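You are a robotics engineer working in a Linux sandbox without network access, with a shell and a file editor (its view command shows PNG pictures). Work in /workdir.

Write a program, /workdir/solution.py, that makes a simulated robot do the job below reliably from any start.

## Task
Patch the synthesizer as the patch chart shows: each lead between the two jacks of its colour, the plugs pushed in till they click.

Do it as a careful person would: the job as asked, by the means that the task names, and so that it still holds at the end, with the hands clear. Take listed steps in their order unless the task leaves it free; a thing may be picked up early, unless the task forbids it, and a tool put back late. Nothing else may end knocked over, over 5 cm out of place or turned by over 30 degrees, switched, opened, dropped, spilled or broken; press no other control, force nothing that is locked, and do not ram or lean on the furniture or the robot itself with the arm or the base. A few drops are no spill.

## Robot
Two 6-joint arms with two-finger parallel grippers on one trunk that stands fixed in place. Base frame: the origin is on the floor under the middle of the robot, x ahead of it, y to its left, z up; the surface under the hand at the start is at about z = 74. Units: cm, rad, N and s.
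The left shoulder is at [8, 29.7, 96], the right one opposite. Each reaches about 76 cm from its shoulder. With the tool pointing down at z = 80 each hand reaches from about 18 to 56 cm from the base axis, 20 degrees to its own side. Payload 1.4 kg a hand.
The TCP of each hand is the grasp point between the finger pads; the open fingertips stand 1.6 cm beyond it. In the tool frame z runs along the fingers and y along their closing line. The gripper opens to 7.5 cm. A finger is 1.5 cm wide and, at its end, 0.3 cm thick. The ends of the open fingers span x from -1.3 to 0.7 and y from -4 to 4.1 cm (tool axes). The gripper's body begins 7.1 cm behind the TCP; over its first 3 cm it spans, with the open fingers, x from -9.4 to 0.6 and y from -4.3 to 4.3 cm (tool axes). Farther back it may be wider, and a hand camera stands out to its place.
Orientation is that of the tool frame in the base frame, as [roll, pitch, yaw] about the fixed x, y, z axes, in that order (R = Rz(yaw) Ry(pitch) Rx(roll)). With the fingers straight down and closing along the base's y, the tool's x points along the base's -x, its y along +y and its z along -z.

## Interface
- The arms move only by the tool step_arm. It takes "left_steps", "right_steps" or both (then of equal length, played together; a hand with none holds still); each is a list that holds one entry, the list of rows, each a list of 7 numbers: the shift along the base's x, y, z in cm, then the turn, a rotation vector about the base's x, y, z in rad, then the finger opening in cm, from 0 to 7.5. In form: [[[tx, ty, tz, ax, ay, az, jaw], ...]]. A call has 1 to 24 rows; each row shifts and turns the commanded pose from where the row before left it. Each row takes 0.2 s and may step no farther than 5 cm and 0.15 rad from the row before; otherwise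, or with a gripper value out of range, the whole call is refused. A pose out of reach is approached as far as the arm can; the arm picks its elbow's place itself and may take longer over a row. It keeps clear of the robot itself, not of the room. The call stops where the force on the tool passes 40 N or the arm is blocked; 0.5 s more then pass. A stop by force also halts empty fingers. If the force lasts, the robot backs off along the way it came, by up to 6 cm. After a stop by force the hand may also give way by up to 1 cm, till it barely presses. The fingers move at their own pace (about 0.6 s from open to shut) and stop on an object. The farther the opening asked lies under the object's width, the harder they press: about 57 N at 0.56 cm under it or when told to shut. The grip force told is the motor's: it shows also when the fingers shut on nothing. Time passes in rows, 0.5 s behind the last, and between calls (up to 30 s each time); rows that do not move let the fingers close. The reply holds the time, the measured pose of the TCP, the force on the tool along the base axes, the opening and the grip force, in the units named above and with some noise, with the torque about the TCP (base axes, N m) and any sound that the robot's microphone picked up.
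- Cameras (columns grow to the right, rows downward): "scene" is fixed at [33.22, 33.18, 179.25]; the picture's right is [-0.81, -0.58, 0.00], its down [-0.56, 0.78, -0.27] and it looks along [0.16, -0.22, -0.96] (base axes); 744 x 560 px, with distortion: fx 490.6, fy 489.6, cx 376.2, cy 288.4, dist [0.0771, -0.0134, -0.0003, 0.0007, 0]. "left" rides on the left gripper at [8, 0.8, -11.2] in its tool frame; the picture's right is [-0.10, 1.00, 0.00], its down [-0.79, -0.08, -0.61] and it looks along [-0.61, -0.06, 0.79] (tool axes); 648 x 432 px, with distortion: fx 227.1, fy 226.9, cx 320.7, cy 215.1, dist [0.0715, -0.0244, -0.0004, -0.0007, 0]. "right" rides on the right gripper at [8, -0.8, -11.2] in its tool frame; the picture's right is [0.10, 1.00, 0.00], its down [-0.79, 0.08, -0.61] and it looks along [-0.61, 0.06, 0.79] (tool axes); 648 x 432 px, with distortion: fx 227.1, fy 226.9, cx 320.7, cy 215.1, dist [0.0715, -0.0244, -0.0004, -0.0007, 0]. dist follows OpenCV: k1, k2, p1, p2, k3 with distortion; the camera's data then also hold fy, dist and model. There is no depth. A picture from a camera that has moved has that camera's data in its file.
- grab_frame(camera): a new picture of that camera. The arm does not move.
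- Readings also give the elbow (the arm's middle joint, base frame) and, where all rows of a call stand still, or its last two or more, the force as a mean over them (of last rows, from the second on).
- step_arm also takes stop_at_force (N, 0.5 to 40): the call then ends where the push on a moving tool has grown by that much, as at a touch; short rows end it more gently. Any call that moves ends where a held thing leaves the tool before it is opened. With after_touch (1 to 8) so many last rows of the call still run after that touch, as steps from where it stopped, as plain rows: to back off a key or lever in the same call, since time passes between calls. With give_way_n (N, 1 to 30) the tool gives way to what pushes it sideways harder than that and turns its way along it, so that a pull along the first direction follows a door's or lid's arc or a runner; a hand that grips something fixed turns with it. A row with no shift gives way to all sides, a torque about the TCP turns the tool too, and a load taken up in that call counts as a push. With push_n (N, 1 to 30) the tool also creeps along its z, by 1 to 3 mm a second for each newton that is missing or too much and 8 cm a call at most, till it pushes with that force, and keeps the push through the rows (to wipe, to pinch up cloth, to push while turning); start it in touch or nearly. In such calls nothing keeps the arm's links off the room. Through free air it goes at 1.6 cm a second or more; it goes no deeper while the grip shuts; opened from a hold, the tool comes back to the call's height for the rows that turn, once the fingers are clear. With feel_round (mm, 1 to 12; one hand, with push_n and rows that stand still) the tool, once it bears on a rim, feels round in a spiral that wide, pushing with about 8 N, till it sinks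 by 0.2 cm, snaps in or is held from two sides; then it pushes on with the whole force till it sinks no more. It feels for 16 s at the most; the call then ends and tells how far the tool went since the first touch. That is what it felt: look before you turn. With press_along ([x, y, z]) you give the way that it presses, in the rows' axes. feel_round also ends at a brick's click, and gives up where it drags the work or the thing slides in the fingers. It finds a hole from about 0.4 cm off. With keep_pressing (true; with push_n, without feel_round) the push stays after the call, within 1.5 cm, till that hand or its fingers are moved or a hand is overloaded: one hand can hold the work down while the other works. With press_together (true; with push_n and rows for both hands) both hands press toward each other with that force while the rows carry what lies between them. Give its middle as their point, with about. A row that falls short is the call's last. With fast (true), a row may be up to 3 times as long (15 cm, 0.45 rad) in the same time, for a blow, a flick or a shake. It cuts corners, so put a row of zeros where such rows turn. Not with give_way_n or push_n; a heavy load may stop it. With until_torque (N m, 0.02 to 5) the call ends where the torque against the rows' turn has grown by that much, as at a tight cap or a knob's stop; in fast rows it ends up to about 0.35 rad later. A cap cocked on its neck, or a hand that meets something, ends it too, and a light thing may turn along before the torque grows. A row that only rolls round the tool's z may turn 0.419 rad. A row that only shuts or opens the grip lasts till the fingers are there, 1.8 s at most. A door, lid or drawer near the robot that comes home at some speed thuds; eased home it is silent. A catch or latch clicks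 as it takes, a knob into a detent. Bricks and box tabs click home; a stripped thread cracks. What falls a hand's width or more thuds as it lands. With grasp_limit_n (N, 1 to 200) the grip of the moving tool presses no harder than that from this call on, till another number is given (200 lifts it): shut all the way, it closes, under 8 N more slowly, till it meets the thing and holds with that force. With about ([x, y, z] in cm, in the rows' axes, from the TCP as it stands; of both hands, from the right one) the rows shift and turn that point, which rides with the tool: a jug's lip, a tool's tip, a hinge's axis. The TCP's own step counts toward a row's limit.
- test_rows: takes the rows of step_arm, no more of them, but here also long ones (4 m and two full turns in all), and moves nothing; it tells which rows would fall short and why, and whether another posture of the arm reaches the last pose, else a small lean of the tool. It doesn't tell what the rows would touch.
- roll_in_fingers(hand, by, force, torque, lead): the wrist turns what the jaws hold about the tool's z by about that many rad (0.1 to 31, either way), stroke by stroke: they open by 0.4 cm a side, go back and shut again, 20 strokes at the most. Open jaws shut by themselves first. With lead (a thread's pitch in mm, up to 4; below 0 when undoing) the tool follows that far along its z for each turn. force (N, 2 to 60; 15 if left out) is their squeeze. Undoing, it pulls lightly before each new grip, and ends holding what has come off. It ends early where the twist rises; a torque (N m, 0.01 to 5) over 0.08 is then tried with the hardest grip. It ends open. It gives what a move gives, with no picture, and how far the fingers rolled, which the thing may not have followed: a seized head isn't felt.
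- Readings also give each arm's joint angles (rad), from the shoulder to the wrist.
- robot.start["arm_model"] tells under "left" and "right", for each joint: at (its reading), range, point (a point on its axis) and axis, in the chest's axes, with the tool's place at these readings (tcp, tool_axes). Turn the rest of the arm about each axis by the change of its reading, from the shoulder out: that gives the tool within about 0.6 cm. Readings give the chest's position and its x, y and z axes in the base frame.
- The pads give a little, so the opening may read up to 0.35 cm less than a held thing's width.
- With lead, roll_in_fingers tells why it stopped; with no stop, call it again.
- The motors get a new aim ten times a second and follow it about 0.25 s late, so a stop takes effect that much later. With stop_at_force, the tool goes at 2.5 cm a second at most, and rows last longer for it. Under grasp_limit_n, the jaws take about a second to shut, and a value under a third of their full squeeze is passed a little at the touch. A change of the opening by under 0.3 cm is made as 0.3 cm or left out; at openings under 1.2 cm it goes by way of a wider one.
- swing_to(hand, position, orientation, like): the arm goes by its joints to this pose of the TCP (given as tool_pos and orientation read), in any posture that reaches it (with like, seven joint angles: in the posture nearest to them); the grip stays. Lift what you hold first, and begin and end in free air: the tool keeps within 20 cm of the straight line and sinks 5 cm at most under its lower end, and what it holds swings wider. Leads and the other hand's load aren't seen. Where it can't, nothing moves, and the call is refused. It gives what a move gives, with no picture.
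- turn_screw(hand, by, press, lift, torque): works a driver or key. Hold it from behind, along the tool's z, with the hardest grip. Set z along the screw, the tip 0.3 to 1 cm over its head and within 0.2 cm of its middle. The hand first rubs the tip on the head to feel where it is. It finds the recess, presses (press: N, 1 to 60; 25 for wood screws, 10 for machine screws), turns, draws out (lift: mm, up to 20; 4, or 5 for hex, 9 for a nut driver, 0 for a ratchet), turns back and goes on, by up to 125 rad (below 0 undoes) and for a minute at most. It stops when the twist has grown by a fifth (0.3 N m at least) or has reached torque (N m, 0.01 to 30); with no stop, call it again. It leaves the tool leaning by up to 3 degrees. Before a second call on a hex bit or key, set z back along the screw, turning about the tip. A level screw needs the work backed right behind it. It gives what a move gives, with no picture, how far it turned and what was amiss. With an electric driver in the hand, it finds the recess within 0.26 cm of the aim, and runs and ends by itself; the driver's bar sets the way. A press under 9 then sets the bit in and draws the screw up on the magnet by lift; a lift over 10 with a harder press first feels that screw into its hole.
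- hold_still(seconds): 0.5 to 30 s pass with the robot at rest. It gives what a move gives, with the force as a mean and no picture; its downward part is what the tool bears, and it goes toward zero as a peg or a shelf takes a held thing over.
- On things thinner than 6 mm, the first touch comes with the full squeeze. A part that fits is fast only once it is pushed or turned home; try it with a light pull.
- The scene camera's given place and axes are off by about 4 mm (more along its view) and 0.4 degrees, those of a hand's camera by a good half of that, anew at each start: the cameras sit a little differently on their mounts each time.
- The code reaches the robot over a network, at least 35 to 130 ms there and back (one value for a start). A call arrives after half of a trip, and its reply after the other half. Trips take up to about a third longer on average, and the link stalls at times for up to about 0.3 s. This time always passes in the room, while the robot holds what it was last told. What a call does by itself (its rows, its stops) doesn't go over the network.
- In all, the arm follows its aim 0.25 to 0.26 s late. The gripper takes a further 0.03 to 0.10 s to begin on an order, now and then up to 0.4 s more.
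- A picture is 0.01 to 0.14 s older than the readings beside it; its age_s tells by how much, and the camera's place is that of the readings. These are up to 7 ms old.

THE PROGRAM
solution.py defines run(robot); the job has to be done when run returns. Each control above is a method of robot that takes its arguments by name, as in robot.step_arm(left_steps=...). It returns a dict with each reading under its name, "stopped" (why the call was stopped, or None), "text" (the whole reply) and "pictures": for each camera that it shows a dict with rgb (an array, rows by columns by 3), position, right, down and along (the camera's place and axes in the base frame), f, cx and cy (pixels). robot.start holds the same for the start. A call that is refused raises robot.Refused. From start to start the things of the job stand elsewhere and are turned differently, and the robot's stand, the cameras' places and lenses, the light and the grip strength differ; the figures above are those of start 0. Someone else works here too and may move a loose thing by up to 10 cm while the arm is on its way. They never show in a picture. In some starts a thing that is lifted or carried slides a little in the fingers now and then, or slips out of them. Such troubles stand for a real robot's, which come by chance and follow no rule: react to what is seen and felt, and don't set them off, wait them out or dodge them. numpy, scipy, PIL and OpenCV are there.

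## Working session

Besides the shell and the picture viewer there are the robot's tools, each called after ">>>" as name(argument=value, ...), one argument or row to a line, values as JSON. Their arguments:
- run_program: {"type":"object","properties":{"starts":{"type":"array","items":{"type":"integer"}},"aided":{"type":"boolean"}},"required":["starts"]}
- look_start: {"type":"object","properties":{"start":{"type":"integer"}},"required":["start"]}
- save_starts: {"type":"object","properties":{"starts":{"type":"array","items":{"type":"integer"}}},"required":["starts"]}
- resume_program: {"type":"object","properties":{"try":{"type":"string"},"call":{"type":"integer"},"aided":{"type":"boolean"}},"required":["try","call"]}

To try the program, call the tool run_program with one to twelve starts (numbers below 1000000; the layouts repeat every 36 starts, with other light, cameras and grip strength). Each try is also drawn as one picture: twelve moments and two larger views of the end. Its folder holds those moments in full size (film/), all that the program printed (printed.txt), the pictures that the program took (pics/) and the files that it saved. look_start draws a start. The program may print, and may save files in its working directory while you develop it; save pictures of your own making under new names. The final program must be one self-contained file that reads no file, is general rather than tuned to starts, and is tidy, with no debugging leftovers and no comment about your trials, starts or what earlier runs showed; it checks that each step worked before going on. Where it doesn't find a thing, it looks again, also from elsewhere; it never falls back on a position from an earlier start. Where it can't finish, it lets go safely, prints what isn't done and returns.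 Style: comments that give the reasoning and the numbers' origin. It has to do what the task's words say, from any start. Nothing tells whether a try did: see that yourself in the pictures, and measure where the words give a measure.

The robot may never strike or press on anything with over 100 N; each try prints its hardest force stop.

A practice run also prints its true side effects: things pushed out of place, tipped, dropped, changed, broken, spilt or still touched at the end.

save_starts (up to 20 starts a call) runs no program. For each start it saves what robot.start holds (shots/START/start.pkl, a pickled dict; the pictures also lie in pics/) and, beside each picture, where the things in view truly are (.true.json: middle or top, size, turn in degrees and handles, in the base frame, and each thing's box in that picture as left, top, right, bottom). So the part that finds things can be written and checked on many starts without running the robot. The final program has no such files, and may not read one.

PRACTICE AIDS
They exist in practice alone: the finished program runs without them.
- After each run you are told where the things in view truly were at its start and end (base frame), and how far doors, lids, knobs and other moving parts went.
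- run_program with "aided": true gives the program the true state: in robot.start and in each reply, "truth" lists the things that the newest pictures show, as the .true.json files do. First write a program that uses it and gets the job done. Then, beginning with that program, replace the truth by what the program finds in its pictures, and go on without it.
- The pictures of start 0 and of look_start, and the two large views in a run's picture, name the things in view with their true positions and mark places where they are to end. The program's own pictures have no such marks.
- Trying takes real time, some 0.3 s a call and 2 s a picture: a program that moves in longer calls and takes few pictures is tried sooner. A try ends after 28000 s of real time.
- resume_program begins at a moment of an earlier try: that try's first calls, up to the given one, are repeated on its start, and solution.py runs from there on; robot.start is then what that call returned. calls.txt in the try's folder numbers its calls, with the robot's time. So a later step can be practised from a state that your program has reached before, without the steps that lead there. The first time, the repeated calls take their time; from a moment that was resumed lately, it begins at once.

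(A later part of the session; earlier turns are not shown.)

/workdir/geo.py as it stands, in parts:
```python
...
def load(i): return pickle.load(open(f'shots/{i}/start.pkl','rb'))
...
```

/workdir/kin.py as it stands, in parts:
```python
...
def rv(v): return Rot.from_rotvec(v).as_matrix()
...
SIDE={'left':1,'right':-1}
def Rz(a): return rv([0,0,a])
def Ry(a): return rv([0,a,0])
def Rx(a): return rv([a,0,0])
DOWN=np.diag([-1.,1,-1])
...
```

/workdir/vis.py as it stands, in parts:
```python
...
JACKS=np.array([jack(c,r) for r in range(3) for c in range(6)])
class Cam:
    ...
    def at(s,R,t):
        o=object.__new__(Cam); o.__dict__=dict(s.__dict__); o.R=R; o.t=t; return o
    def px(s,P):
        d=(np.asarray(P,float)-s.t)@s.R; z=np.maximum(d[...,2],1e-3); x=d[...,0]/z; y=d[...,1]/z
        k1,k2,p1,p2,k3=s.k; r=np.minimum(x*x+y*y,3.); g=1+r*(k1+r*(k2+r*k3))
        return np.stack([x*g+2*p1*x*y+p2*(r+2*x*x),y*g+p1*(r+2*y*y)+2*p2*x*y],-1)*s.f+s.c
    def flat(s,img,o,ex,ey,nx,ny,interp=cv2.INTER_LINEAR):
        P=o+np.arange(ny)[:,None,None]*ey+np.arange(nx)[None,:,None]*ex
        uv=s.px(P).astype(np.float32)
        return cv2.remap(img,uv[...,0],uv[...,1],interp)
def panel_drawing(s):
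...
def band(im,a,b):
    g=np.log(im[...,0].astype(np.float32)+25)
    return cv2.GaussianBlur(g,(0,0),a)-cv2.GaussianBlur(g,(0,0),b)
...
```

View /workdir/v/a.jpg

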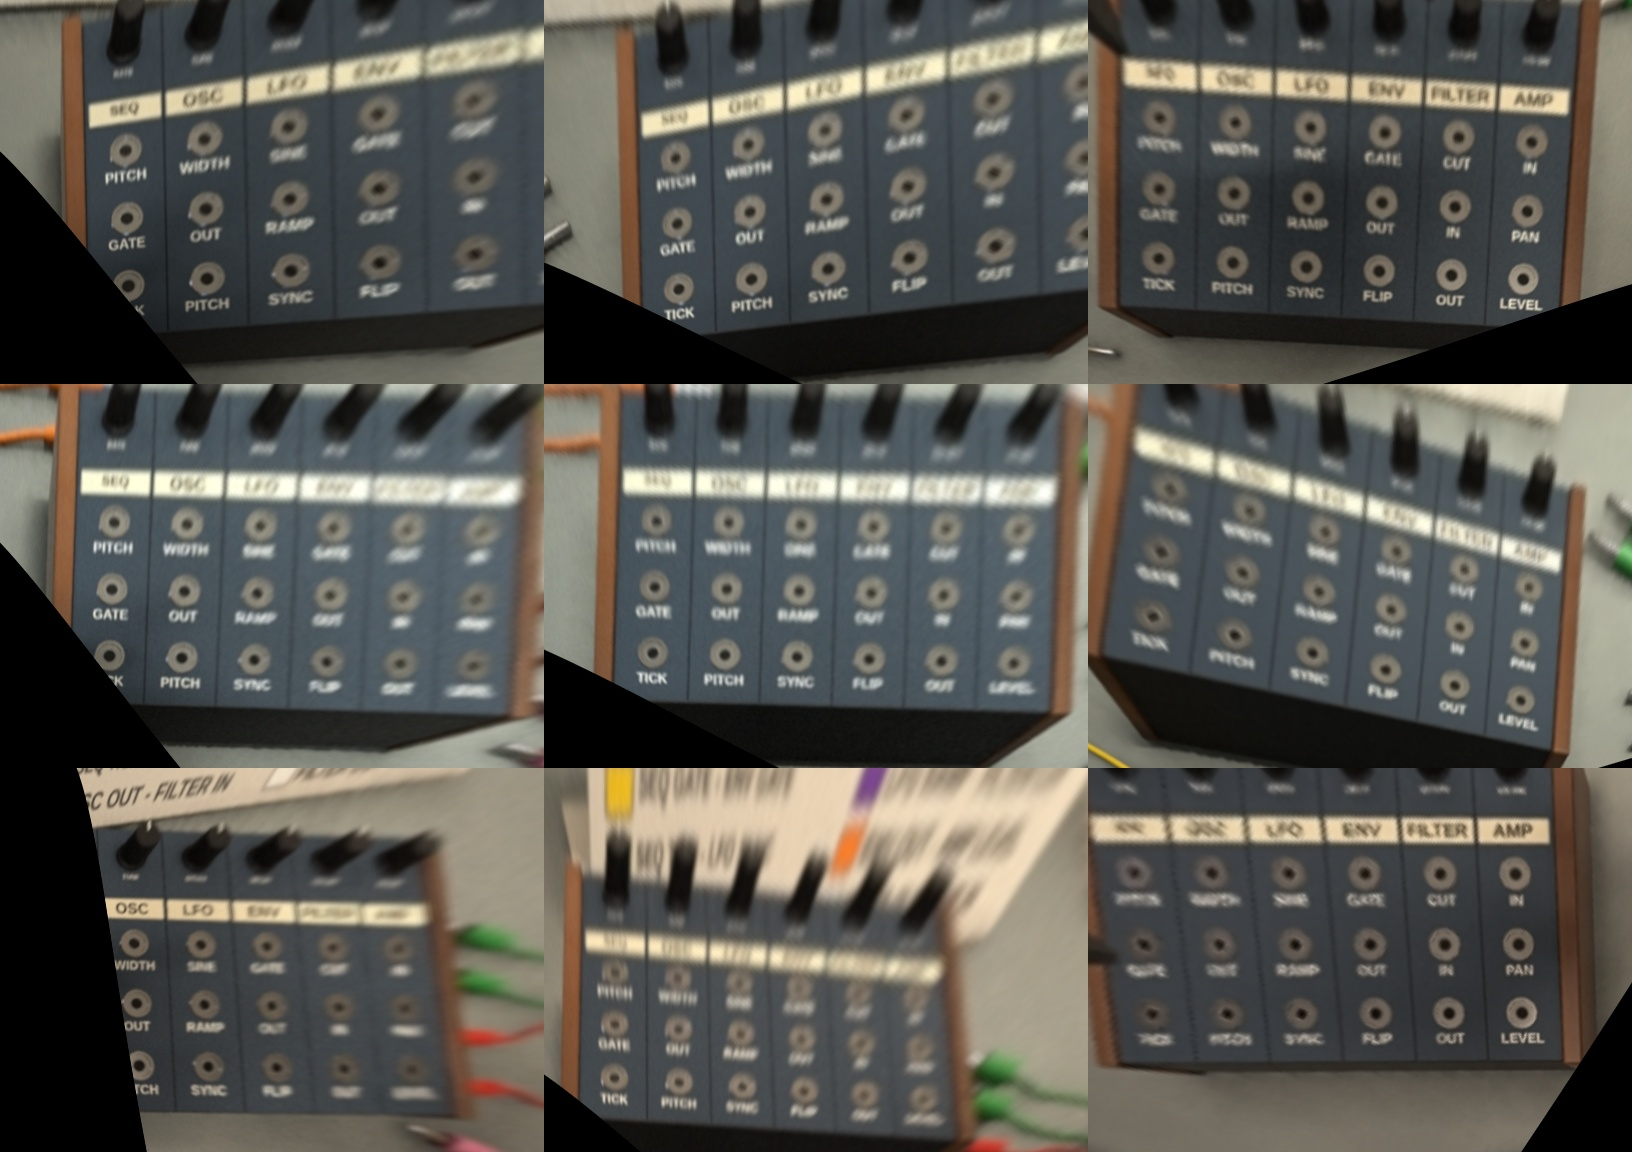

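```bash
cd /workdir; cat >> vis.py <<'E'
from scipy.optimize import least_squares
def peak(m):
    _,v,_,(i,j)=cv2.minMaxLoc(m)
    if not(0<i<m.shape[1]-1 and 0<j<m.shape[0]-1): return 0.,i,j
    sub=lambda a,b,c:0.5*(a-c)/min(a-2*b+c,-1e-9)
    return v,i+sub(*m[j,i-1:i+2]),j+sub(*m[j-1:j+2,i])
def coarse(cam,c,yaw,span=9):
    s=3; T=band(panel_drawing(s),0.7,3)[4*s:]; best=(-1,); Rm=Rz(yaw)
    g=np.radians(np.arange(-span,span+1,3.))
    small=cv2.GaussianBlur(cam.rgb,(0,0),1)
    for a in g:
      for b in g:
        for w in np.radians([-6,-3,0,3,6]):
            k=cam.at(rv([a,b,w])@cam.R,cam.t)
            o=c+Rm@[8+3,14.45+3,0]
            im=k.flat(small,o,-Rm[:,1]/s,-Rm[:,0]/s,35*s,21*s)
            _,v,_,(i,j)=cv2.minMaxLoc(cv2.matchTemplate(band(im,0.5,3),T,cv2.TM_CCOEFF_NORMED))
            if v>best[0]: best=(v,k.at(k.R,k.t+Rm@[(j-.5)/s-3,(i-.5)/s-3,0]))
    return best
S=10
DRAW=band(panel_drawing(S),1.0,12)
RING=np.zeros((25*8,25*8,3),np.uint8); RING[:]=52; cv2.circle(RING,(100,100),76,(130,)*3,-1); cv2.circle(RING,(100,100),28,(20,)*3,-1)
RING=cv2.GaussianBlur(cv2.resize(RING,(25,25),interpolation=cv2.INTER_AREA)[...,0].astype(np.float32),(0,0),1.0)
def match(cam,c,yaw,reach,ring=False):
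    Rm=Rz(yaw); o=c+Rm@[14-.05,16.45-.05,0]
    raw=cam.flat(cam.rgb,o,-Rm[:,1]/S,-Rm[:,0]/S,329,230); im=band(raw,0.7,12); n=int(reach*S)
    P=[];U=[];W=[]
    spots=[(j,(13,20,17)) for j in JACKS]+([] if ring else [(np.array([6.3,4.4*k,0]),(13,13,20)) for k in (-2,-1,0,1,2)])
    for p,(up,dn,sd) in spots:
        j,i=int(round((12-p[0])*S-.5)),int(round((14.45-p[1])*S-.5))
        if ring: T=RING; up=dn=sd=12
        else: T=DRAW[j-up:j+dn+1,i-sd:i+sd+1]
        win=im[j+20-up-n:j+21+dn+n,i+20-sd-n:i+21+sd+n]
        v,a,b=peak(cv2.matchTemplate(win,T,cv2.TM_CCOEFF_NORMED))
        if v<0.55: continue
        if ring: q=o-Rm@[(j+20+b-n)/S,(i+20+a-n)/S,0]
        else: q=c+Rm@(p-[(b-n)/S,(a-n)/S,0])
        P.append(p); U.append(cam.px(q)); W.append(v)
    return np.array(P),np.array(U),np.array(W)
def fit(cam,P,U,sig=(0.1,2.)):
    k=lambda x:cam.at(rv(x[:3])@cam.R,cam.t+x[3:])
    f=lambda x:np.r_[(k(x).px(P)-U).ravel(),x[:3]/sig[0]*.3,x[3:]/sig[1]*.3]
    x=least_squares(f,np.zeros(6),loss='soft_l1',f_scale=1.).x
    x=least_squares(f,x,loss='cauchy',f_scale=0.7).x
    return k(x),np.linalg.norm(k(x).px(P)-U,axis=1)
def panel_fit(cam,c,yaw):
    for reach,ring in [(1.4,0),(0.8,0),(0.4,1)]:
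        P,U,W=match(cam,c,yaw,reach,ring)
        if len(P)<5: return None
        cam,e=fit(cam,c+P@Rz(yaw).T,U)
    return cam,P,U,e
E
cat > t1.py <<'E'
from vis import *; import pickle,glob,time
np.set_printoptions(precision=1,suppress=True,linewidth=150)
out=[]; acc=[]
for st,c,yaw in [(0,[46.94,.11,79.1],-0.14),(5,[49.88,4.92,79.1],0),(13,[38.71,-16.25,79.1],0.07)]:
    c=np.array(c)
    for f in sorted(glob.glob(f'runs/008_start{st}/f0*_[lr]*.pkl')):
        r,last=pickle.load(open(f,'rb')); h=list(r['pictures'])[0]; cam=Cam(r['pictures'][h]); t=time.time()
        v,k=coarse(cam,c,yaw); res=panel_fit(k,c,yaw)
        if res is None: print(f,'fail',v); continue
        k,P,U,e=res
        if (e<1).sum()<10: print(f,round(v,2),len(P),(e<1).sum(),np.median(e).round(2),np.degrees(Rot.from_matrix(k.R@cam.R.T).as_rotvec()),k.t-cam.t); continue
        out.append((st,h,c,yaw,r['pictures'][h],last,k.R,k.t,P[e<1],U[e<1],np.median(e)))
        if k.t[2]<105 and len(P)==18: Rm=Rz(yaw); acc.append(k.flat(k.rgb,c+Rm@[14,17,0],-Rm[:,1]/40,-Rm[:,0]/40,34*40,24*40))
print(len(out),np.median([o[-1] for o in out]),time.time()-t,len(acc))
for o in out: o[4].pop('rgb')
pickle.dump(out,open('cal.pkl','wb')); cv2.imwrite('v/a.png',np.median(acc,0)[:,:,::-1]*1.3)
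E
python3 t1.py
```

```text
runs/008_start0/f027_right.pkl 0.51 9 9 0.16 [-0.6  1.8  3. ] [ 0.9 -0.9 -0.5]
runs/008_start5/f021_left.pkl 0.61 8 8 0.07 [0.7 1.7 0.9] [-0.7  0.5 -0. ]
runs/008_start5/f026_right.pkl 0.41 9 9 0.18 [-5.2 -3.8  4.8] [-0.2  0.8 -0.2]
runs/008_start5/f039_right.pkl 0.45 9 9 0.14 [-3.6 -3.9  4.7] [ 0.2  0.9 -0.2]
runs/008_start13/f013_left.pkl 0.65 5 5 0.15 [ 1.7 -4.  -0.6] [-0.  -1.1  0.3]
115 0.12362021599444352 0.21794700622558594 37[ WARN:0@31.006] global loadsave.cpp:1063 imwrite_ Unsupported depth image for selected encoder is fallbacked to CV_8U.
```

View /workdir/v/a.png

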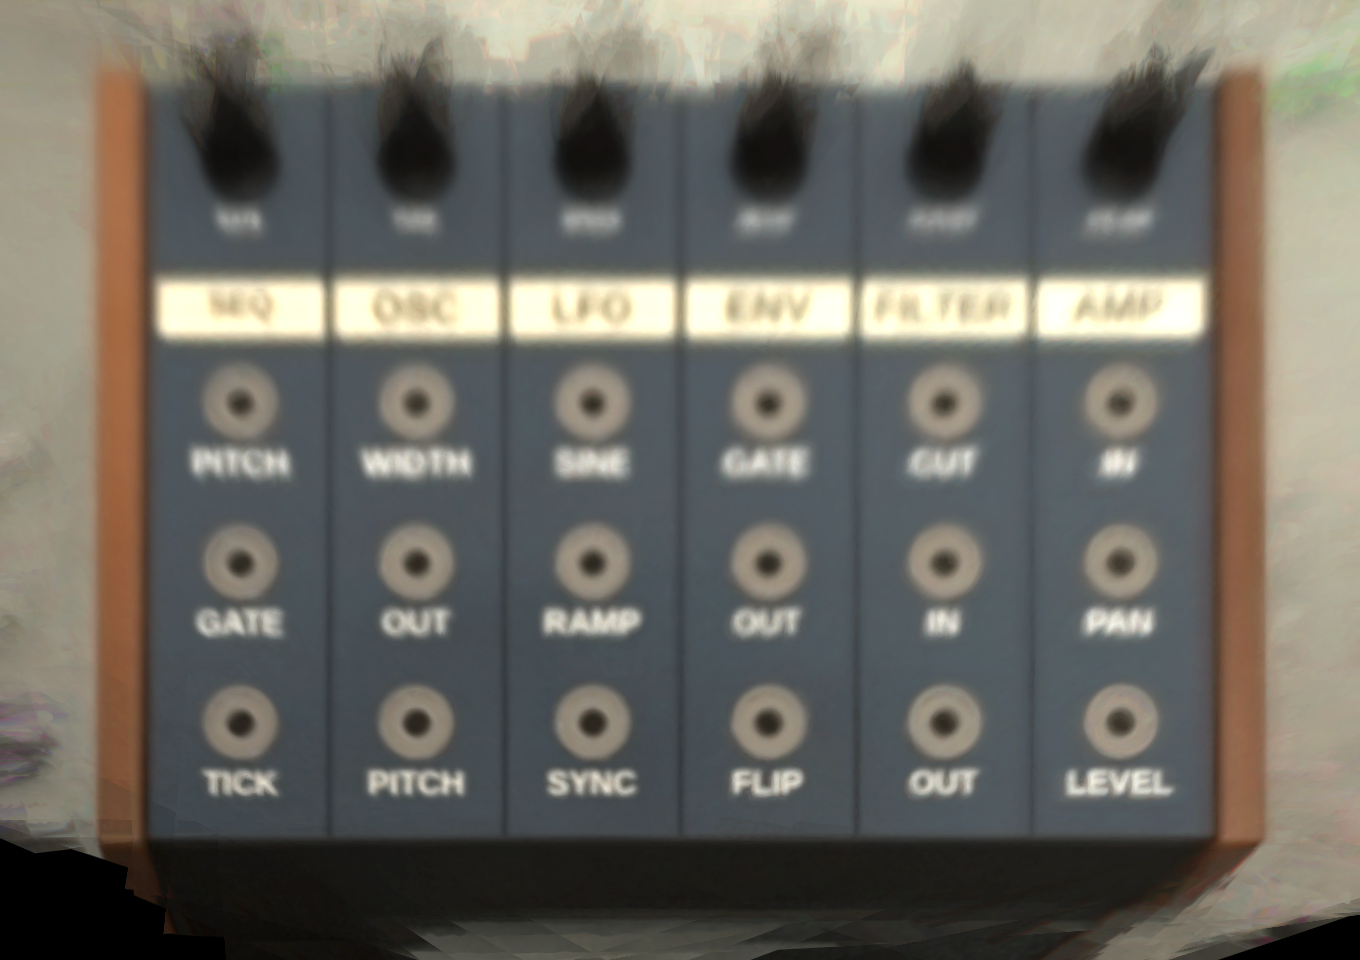

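```bash
cd /workdir; cat >> kin.py <<'E'
def chain(h,q):
    # returns tool p,R and joint axes, points
    s=SIDE[h]; A=[];O=[]
    R=Rz(-s*q[0]); o=np.array([6,30.*s,96]); A.append(np.array([0,0,-s*1.])); O.append(o)
    o=o+R@[2,0,0]; A.append(R[:,1]); O.append(o); R=R@Ry(q[1])
    o=o+R@[0,0,26.4]; A.append(R[:,1]); O.append(o); R=R@Ry(q[2]-np.pi/2)
    o=o+R@[24.5,0,6]; A.append(R[:,1]); O.append(o); R=R@Ry(q[3]-np.pi/2)
    o=o+R@[0,0,-7.4]; A.append(-R[:,0]); O.append(o); R=R@Rx(np.pi/2-q[4])@DOWN
    A.append(-s*R[:,2]); O.append(o); R=R@Rz(-s*q[5])
    return o+R@[4.4,0,16.63],R,np.array(A),np.array(O)
E
cat > t2.py <<'E'
from vis import *; import pickle
np.set_printoptions(precision=2,suppress=True,linewidth=170)
D=pickle.load(open('cal.pkl','rb'))
def grav(A,O,p,R):
    ms=[(1.47,(O[1]+O[2])/2,1),(0.98,(O[2]+O[3])/2,2),(0.47,(O[3]+O[4])/2,3),(0.4,O[4],4),(0.7,O[4]+R@[0.3,0,7],5)]
    return np.array([sum(m*9.81*np.cross((c-O[j])/100,[0,0,-1])@A[j] for m,c,l in ms if l>=j) for j in range(6)])
for st in (0,5,13):
  for h in SIDE:
    d=[o for o in D if o[0]==st and o[1]==h]
    rows=[]; prev=None
    for o in d:
        last=o[5]; q=np.array(last[h+'_joint angles'])[[0,1,3,4,5,6]]
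        p,R,A,O=chain(h,q); cam=Cam(o[4])
        pr=np.array(last[h+'_tool_pos']); Rr=Rot.from_euler('xyz',last[h+'_orientation']).as_matrix()
        e=np.r_[o[7]-cam.t,Rot.from_matrix(o[6]@cam.R.T).as_rotvec()]
        J=np.r_[np.cross(A,cam.t-O).T,A.T]
        rows.append((q,J,e,grav(A,O,p,R),R,cam.t,p-pr,np.sign(q-prev) if prev is not None else np.zeros(6),o[2])); prev=q
    Wt=np.r_[[1/0.1]*3,[1/0.004]*3]
    def design(r,mode):
        q,J,e,g,R,t,_,sg,c=r
        cols=[J]; pri=[0.05]*6
        cols.append(np.block([[R,np.zeros((3,3))],[np.zeros((3,3)),R]])); pri+=[0.25]*3+[0.005]*3
        cols.append(np.r_[np.c_[np.eye(3),np.cross([0,0,1],t-c)],np.c_[np.zeros((3,3)),[0,0,1]]]); pri+=[1,1,.5,0.03]
        if 'g' in mode: cols.append(J[:,1:]*g[1:]); pri+=[0.01,0.01,0.05,.05,.05]
        if 's' in mode: cols.append(J[:,1:]*np.tanh(g[1:]/0.03)); pri+=[0.02]*5
        if 'd' in mode: cols.append(J*sg); pri+=[0.02]*6
        if 'q' in mode: cols.append(J*(q-[0.7,.7,1.3,0.5,1.57,0])); pri+=[0.03]*6
        if 'h' in mode: cols+= [J*np.sin(q),J*np.cos(q)]; pri+=[0.03]*12
        return np.hstack(cols),np.array(pri)
    print(st,h,'raw',np.std([r[2] for r in rows],0)*[1,1,1,57,57,57])
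    for mode in ['','g','s','d','q','gs','gsd','gsq','gsh']:
        M=np.vstack([design(r,mode)[0]*Wt[:,None] for r in rows]); pri=design(rows[0],mode)[1]; b=np.concatenate([r[2]*Wt for r in rows])
        x=np.linalg.lstsq(np.vstack([M,np.diag(1/pri)]),np.r_[b,pri*0],rcond=None)[0]
        res=((b-M@x).reshape(-1,6)/Wt)*[1,1,1,57,57,57]
        print('  ',mode.ljust(4),res.std(0),np.degrees(x[:6]),(x[12:16]) if mode=='' else '',np.degrees(x[16:]) if len(mode)<3 else '')
E
python3 t2.py
```

```text
Traceback (most recent call last):
  File "/workdir/t2.py", line 13, in <module>
    p,R,A,O=chain(h,q); cam=Cam(o[4])
                            ~~~^^^^^^
  File "/workdir/vis.py", line 9, in __init__
    s.rgb=p['rgb']; s.t=np.array(p['position'],float)
          ~^^^^^^^
KeyError: 'rgb'
```

```bash
cd /workdir; sed -i "s/s.rgb=p\['rgb'\]/s.rgb=p.get('rgb')/" vis.py; python3 t2.py
```

```text
0 left raw [0.34 0.55 0.34 1.01 0.64 0.94]
        [0.13 0.18 0.12 0.65 0.74 0.89] [ 1.36 -0.34  0.25  3.17 -3.39 -0.55] [ 1.07 -0.19 -0.36 -0.03] []
   g    [0.13 0.19 0.09 0.62 0.72 0.86] [ 1.36 -1.41 -5.19  3.35 -3.4  -0.7 ]  [ 0.07  1.04  0.11  0.3  -4.02]
   s    [0.16 0.17 0.12 0.62 0.68 0.87] [ 1.33 -0.41  0.29  2.58 -3.34 -0.81]  [-0.07  0.05  0.68  0.05 -0.43]
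   d    [0.14 0.18 0.12 0.65 0.71 0.86] [ 1.35 -0.41  0.36  3.04 -3.39 -0.62]  [-0.01 -0.03 -0.19 -0.16 -0.03  0.21]
   q    [0.15 0.17 0.11 0.62 0.76 0.87] [ 1.4  -0.9   0.69  3.63 -3.39 -0.63]  [ 0.38 -0.02 -0.45 -0.56 -0.03 -0.14]
   gs   [0.15 0.18 0.09 0.64 0.65 0.84] [ 1.33 -0.86 -4.4   2.61 -3.39 -0.91]  [ 0.05  1.06 -0.5   0.95 -0.21 -0.14 -0.7   0.62 -0.08 -0.69]
   gsd  [0.15 0.18 0.09 0.6  0.64 0.83] [ 1.33 -0.73 -5.22  2.51 -3.4  -0.87]  
   gsq  [0.16 0.16 0.1  0.64 0.63 0.79] [ 1.4  -2.53 -5.2   3.84 -3.4  -0.96]  
   gsh  [0.16 0.21 0.09 0.54 0.57 0.37] [-1.46 -1.73 -2.73  1.1  -4.08  1.01]  
0 right raw [0.25 0.33 0.27 1.07 0.89 0.33]
        [0.07 0.06 0.07 0.11 0.13 0.17] [-1.03  0.17  0.46  1.59 -2.64 -3.1 ] [ 0.46  0.23  0.12 -0.  ] []
   g    [0.06 0.06 0.06 0.1  0.09 0.17] [-1.03 -0.69  0.62  1.77 -2.65 -3.1 ]  [ 0.06 -0.03  0.36  0.38 -0.05]
   s    [0.07 0.06 0.07 0.1  0.13 0.17] [-1.03  0.15  0.4   1.36 -2.64 -3.11]  [ 0.02  0.06  0.22 -0.02 -0.04]
   d    [0.06 0.04 0.06 0.11 0.12 0.17] [-1.03  0.09  0.4   1.76 -2.64 -3.08]  [-0.07  0.05 -0.02 -0.04 -0.06  0.01]
   q    [0.06 0.06 0.06 0.1  0.1  0.15] [-1.02 -0.08  0.56  2.02 -2.64 -3.11]  [ 0.17  0.38 -0.01 -0.13 -0.19  0.15]
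   gs   [0.06 0.06 0.06 0.09 0.09 0.17] [-1.03 -0.6   0.56  1.52 -2.65 -3.1 ]  [ 0.06 -0.03  0.36  0.52 -0.02 -0.1   0.09  0.24 -0.04 -0.1 ]
   gsd  [0.06 0.05 0.06 0.1  0.1  0.16] [-1.03 -0.46  0.38  1.58 -2.65 -3.07]  
   gsq  [0.06 0.06 0.06 0.07 0.09 0.14] [-1.02 -0.43  0.93  1.22 -2.66 -3.12]  
   gsh  [0.06 0.06 0.06 0.08 0.09 0.14] [-1.06 -0.57  1.32  0.91 -2.66 -3.12]  
5 left raw [0.24 0.97 0.15 0.4  0.79 0.22]
        [0.11 0.93 0.13 0.25 0.35 0.4 ] [-0.65  0.62 -0.26  0.24 -1.19  0.46] [-0.49  0.21  0.02  0.01] []
   g    [0.11 0.93 0.14 0.26 0.35 0.4 ] [-0.66 -0.3   0.86  0.46 -1.18  0.49]  [ 0.05 -0.22  0.53  0.17 -1.69]
   s    [0.12 0.93 0.13 0.21 0.34 0.4 ] [-0.65  0.53 -0.24  0.8  -1.23  0.49]  [ 0.08 -0.04 -0.62 -0.02 -0.41]
   d    [0.2  0.83 0.14 0.3  0.36 0.55] [-0.68  0.29  0.51 -0.18 -1.15  0.57]  [-0.5   0.05  0.11  0.05 -0.05 -0.33]
   q    [0.11 0.92 0.13 0.32 0.32 0.36] [-0.53  0.28 -0.61  0.68 -1.2   0.39]  [ 0.62  0.37  0.05 -0.18 -0.65  0.44]
   gs   [0.12 0.93 0.13 0.23 0.32 0.41] [-0.65 -0.37  0.41  1.22 -1.25  0.53]  [ 0.06 -0.15  0.67  1.32 -0.02 -0.06  0.07 -0.83 -0.28 -0.37]
   gsd  [0.2  0.82 0.14 0.3  0.39 0.56] [-0.68 -0.81  1.47  0.59 -1.14  0.6 ]  
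   gsq  [0.12 0.92 0.12 0.28 0.27 0.38] [-0.51 -0.7   1.25  1.01 -1.27  0.47]  
   gsh  [0.13 0.9  0.13 0.29 0.28 0.22] [ 2.6   0.58 -0.68  2.41  0.77 -0.25]  
5 right raw [0.37 0.57 0.41 1.01 0.72 1.1 ]
        [0.09 0.09 0.19 0.14 0.19 0.26] [ 2.13  0.45  0.69  0.62  4.19 -5.99] [ 0.01  0.57  0.11 -0.01] []
   g    [0.09 0.09 0.18 0.14 0.15 0.26] [ 2.13 -0.    0.87  0.67  4.2  -5.98]  [ 0.03 -0.01 -0.15 -0.92 -0.54]
   s    [0.1  0.09 0.18 0.13 0.18 0.23] [ 2.12  0.36  0.57  0.48  4.19 -5.97]  [ 0.06  0.09  0.08 -0.16 -1.05]
   d    [0.1  0.09 0.17 0.14 0.19 0.24] [ 2.13  0.59  0.66  0.54  4.2  -5.98]  [-0.06 -0.07 -0.04  0.01 -0.02  0.06]
   q    [0.1  0.09 0.19 0.14 0.13 0.23] [ 2.12  0.16  1.03  0.63  4.19 -6.01]  [ 0.1  -0.04 -0.2  -0.02  0.15  0.21]
   gs   [0.09 0.09 0.18 0.15 0.14 0.23] [ 2.13 -0.01  0.84  0.58  4.21 -5.94]  [ 0.02 -0.03 -0.18 -0.39 -0.2  -0.    0.13  0.09 -0.13 -1.08]
   gsd  [0.1  0.09 0.17 0.15 0.11 0.23] [ 2.14 -0.36  0.82  0.61  4.22 -5.91]  
   gsq  [0.1  0.09 0.18 0.15 0.12 0.22] [ 2.12 -0.75  1.45  0.45  4.2  -5.97]  
   gsh  [0.09 0.1  0.17 0.12 0.12 0.15] [ 2.03 -0.86  2.57 -0.83  5.06 -5.36]  
13 left raw [0.23 1.57 0.33 0.61 0.24 0.43]
        [0.23 1.44 0.22 0.28 0.13 0.18] [ 1.06  0.03 -2.07 -0.67 -2.67 -1.64] [-0.62  0.33 -0.77  0.01] []
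   g    [0.23 1.38 0.22 0.42 0.31 0.19] [ 1.06 -5.17  9.17 -0.66 -2.66 -1.49]  [ 0.28 -1.91  2.7   1.01 -0.52]
   s    [0.23 1.44 0.22 0.29 0.13 0.2 ] [ 1.07  0.   -1.81 -0.65 -2.68 -1.65]  [ 0.   -0.29 -0.1   0.11 -0.26]
   d    [0.16 1.37 0.32 0.4  0.34 0.29] [ 1.07 -0.45 -1.77 -0.71 -2.65 -1.46]  [-0.01 -0.31 -0.69 -0.45 -0.3   0.13]
   q    [0.24 1.41 0.2  0.38 0.26 0.18] [ 0.95 -2.   -1.17  1.05 -2.66 -1.5 ]  [ 0.56  1.76 -0.46 -1.45 -0.24  0.14]
   gs   [0.24 1.38 0.22 0.42 0.31 0.19] [ 1.05 -4.52  8.   -0.57 -2.64 -1.48]  [ 0.29 -1.93  2.73  1.65 -0.21 -0.72  1.28 -0.09 -0.16 -0.01]
   gsd  [0.19 1.31 0.29 0.53 0.46 0.27] [ 1.07 -5.37 10.03 -0.71 -2.64 -1.35]  
   gsq  [0.23 1.36 0.22 0.43 0.28 0.21] [ 0.95 -1.6  12.04 -3.5  -2.56 -1.42]  
   gsh  [0.24 1.32 0.2  0.48 0.34 0.2 ] [ 2.19  2.66  9.6  -0.5  -4.61 -0.91]  
13 right raw [0.43 0.48 0.44 1.28 1.34 0.33]
        [0.07 0.08 0.13 0.18 0.16 0.15] [-0.47  0.17  0.75  5.    2.01 -0.28] [ 2.1   0.64 -0.18  0.  ] []
   g    [0.07 0.08 0.12 0.18 0.16 0.15] [-0.47  0.11  1.17  5.07  1.99 -0.29]  [ 0.   -0.1   0.16  0.22 -0.31]
   s    [0.07 0.08 0.12 0.17 0.15 0.17] [-0.46  0.14  0.62  5.06  1.98 -0.26]  [ 0.02  0.1   0.03  0.11 -0.54]
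   d    [0.07 0.08 0.12 0.16 0.16 0.15] [-0.46  0.15  0.73  5.07  2.03 -0.25]  [-0.05  0.07  0.03 -0.02 -0.09  0.01]
   q    [0.07 0.08 0.13 0.18 0.15 0.12] [-0.48  0.41  0.26  5.21  2.   -0.28]  [ 0.01  0.21  0.32  0.07 -0.13  0.1 ]
   gs   [0.07 0.07 0.12 0.16 0.16 0.17] [-0.46  0.11  0.87  5.11  1.96 -0.26]  [ 0.   -0.07  0.16 -0.19 -0.1   0.02  0.14  0.01  0.13 -0.54]
   gsd  [0.07 0.07 0.12 0.14 0.16 0.15] [-0.45  0.28  0.57  5.07  1.98 -0.22]  
   gsq  [0.07 0.08 0.13 0.16 0.15 0.13] [-0.48  0.2  -0.04  5.43  1.97 -0.25]  
   gsh  [0.07 0.07 0.12 0.13 0.14 0.13] [-0.82  0.07  1.31  3.87  2.32 -0.41]  
```

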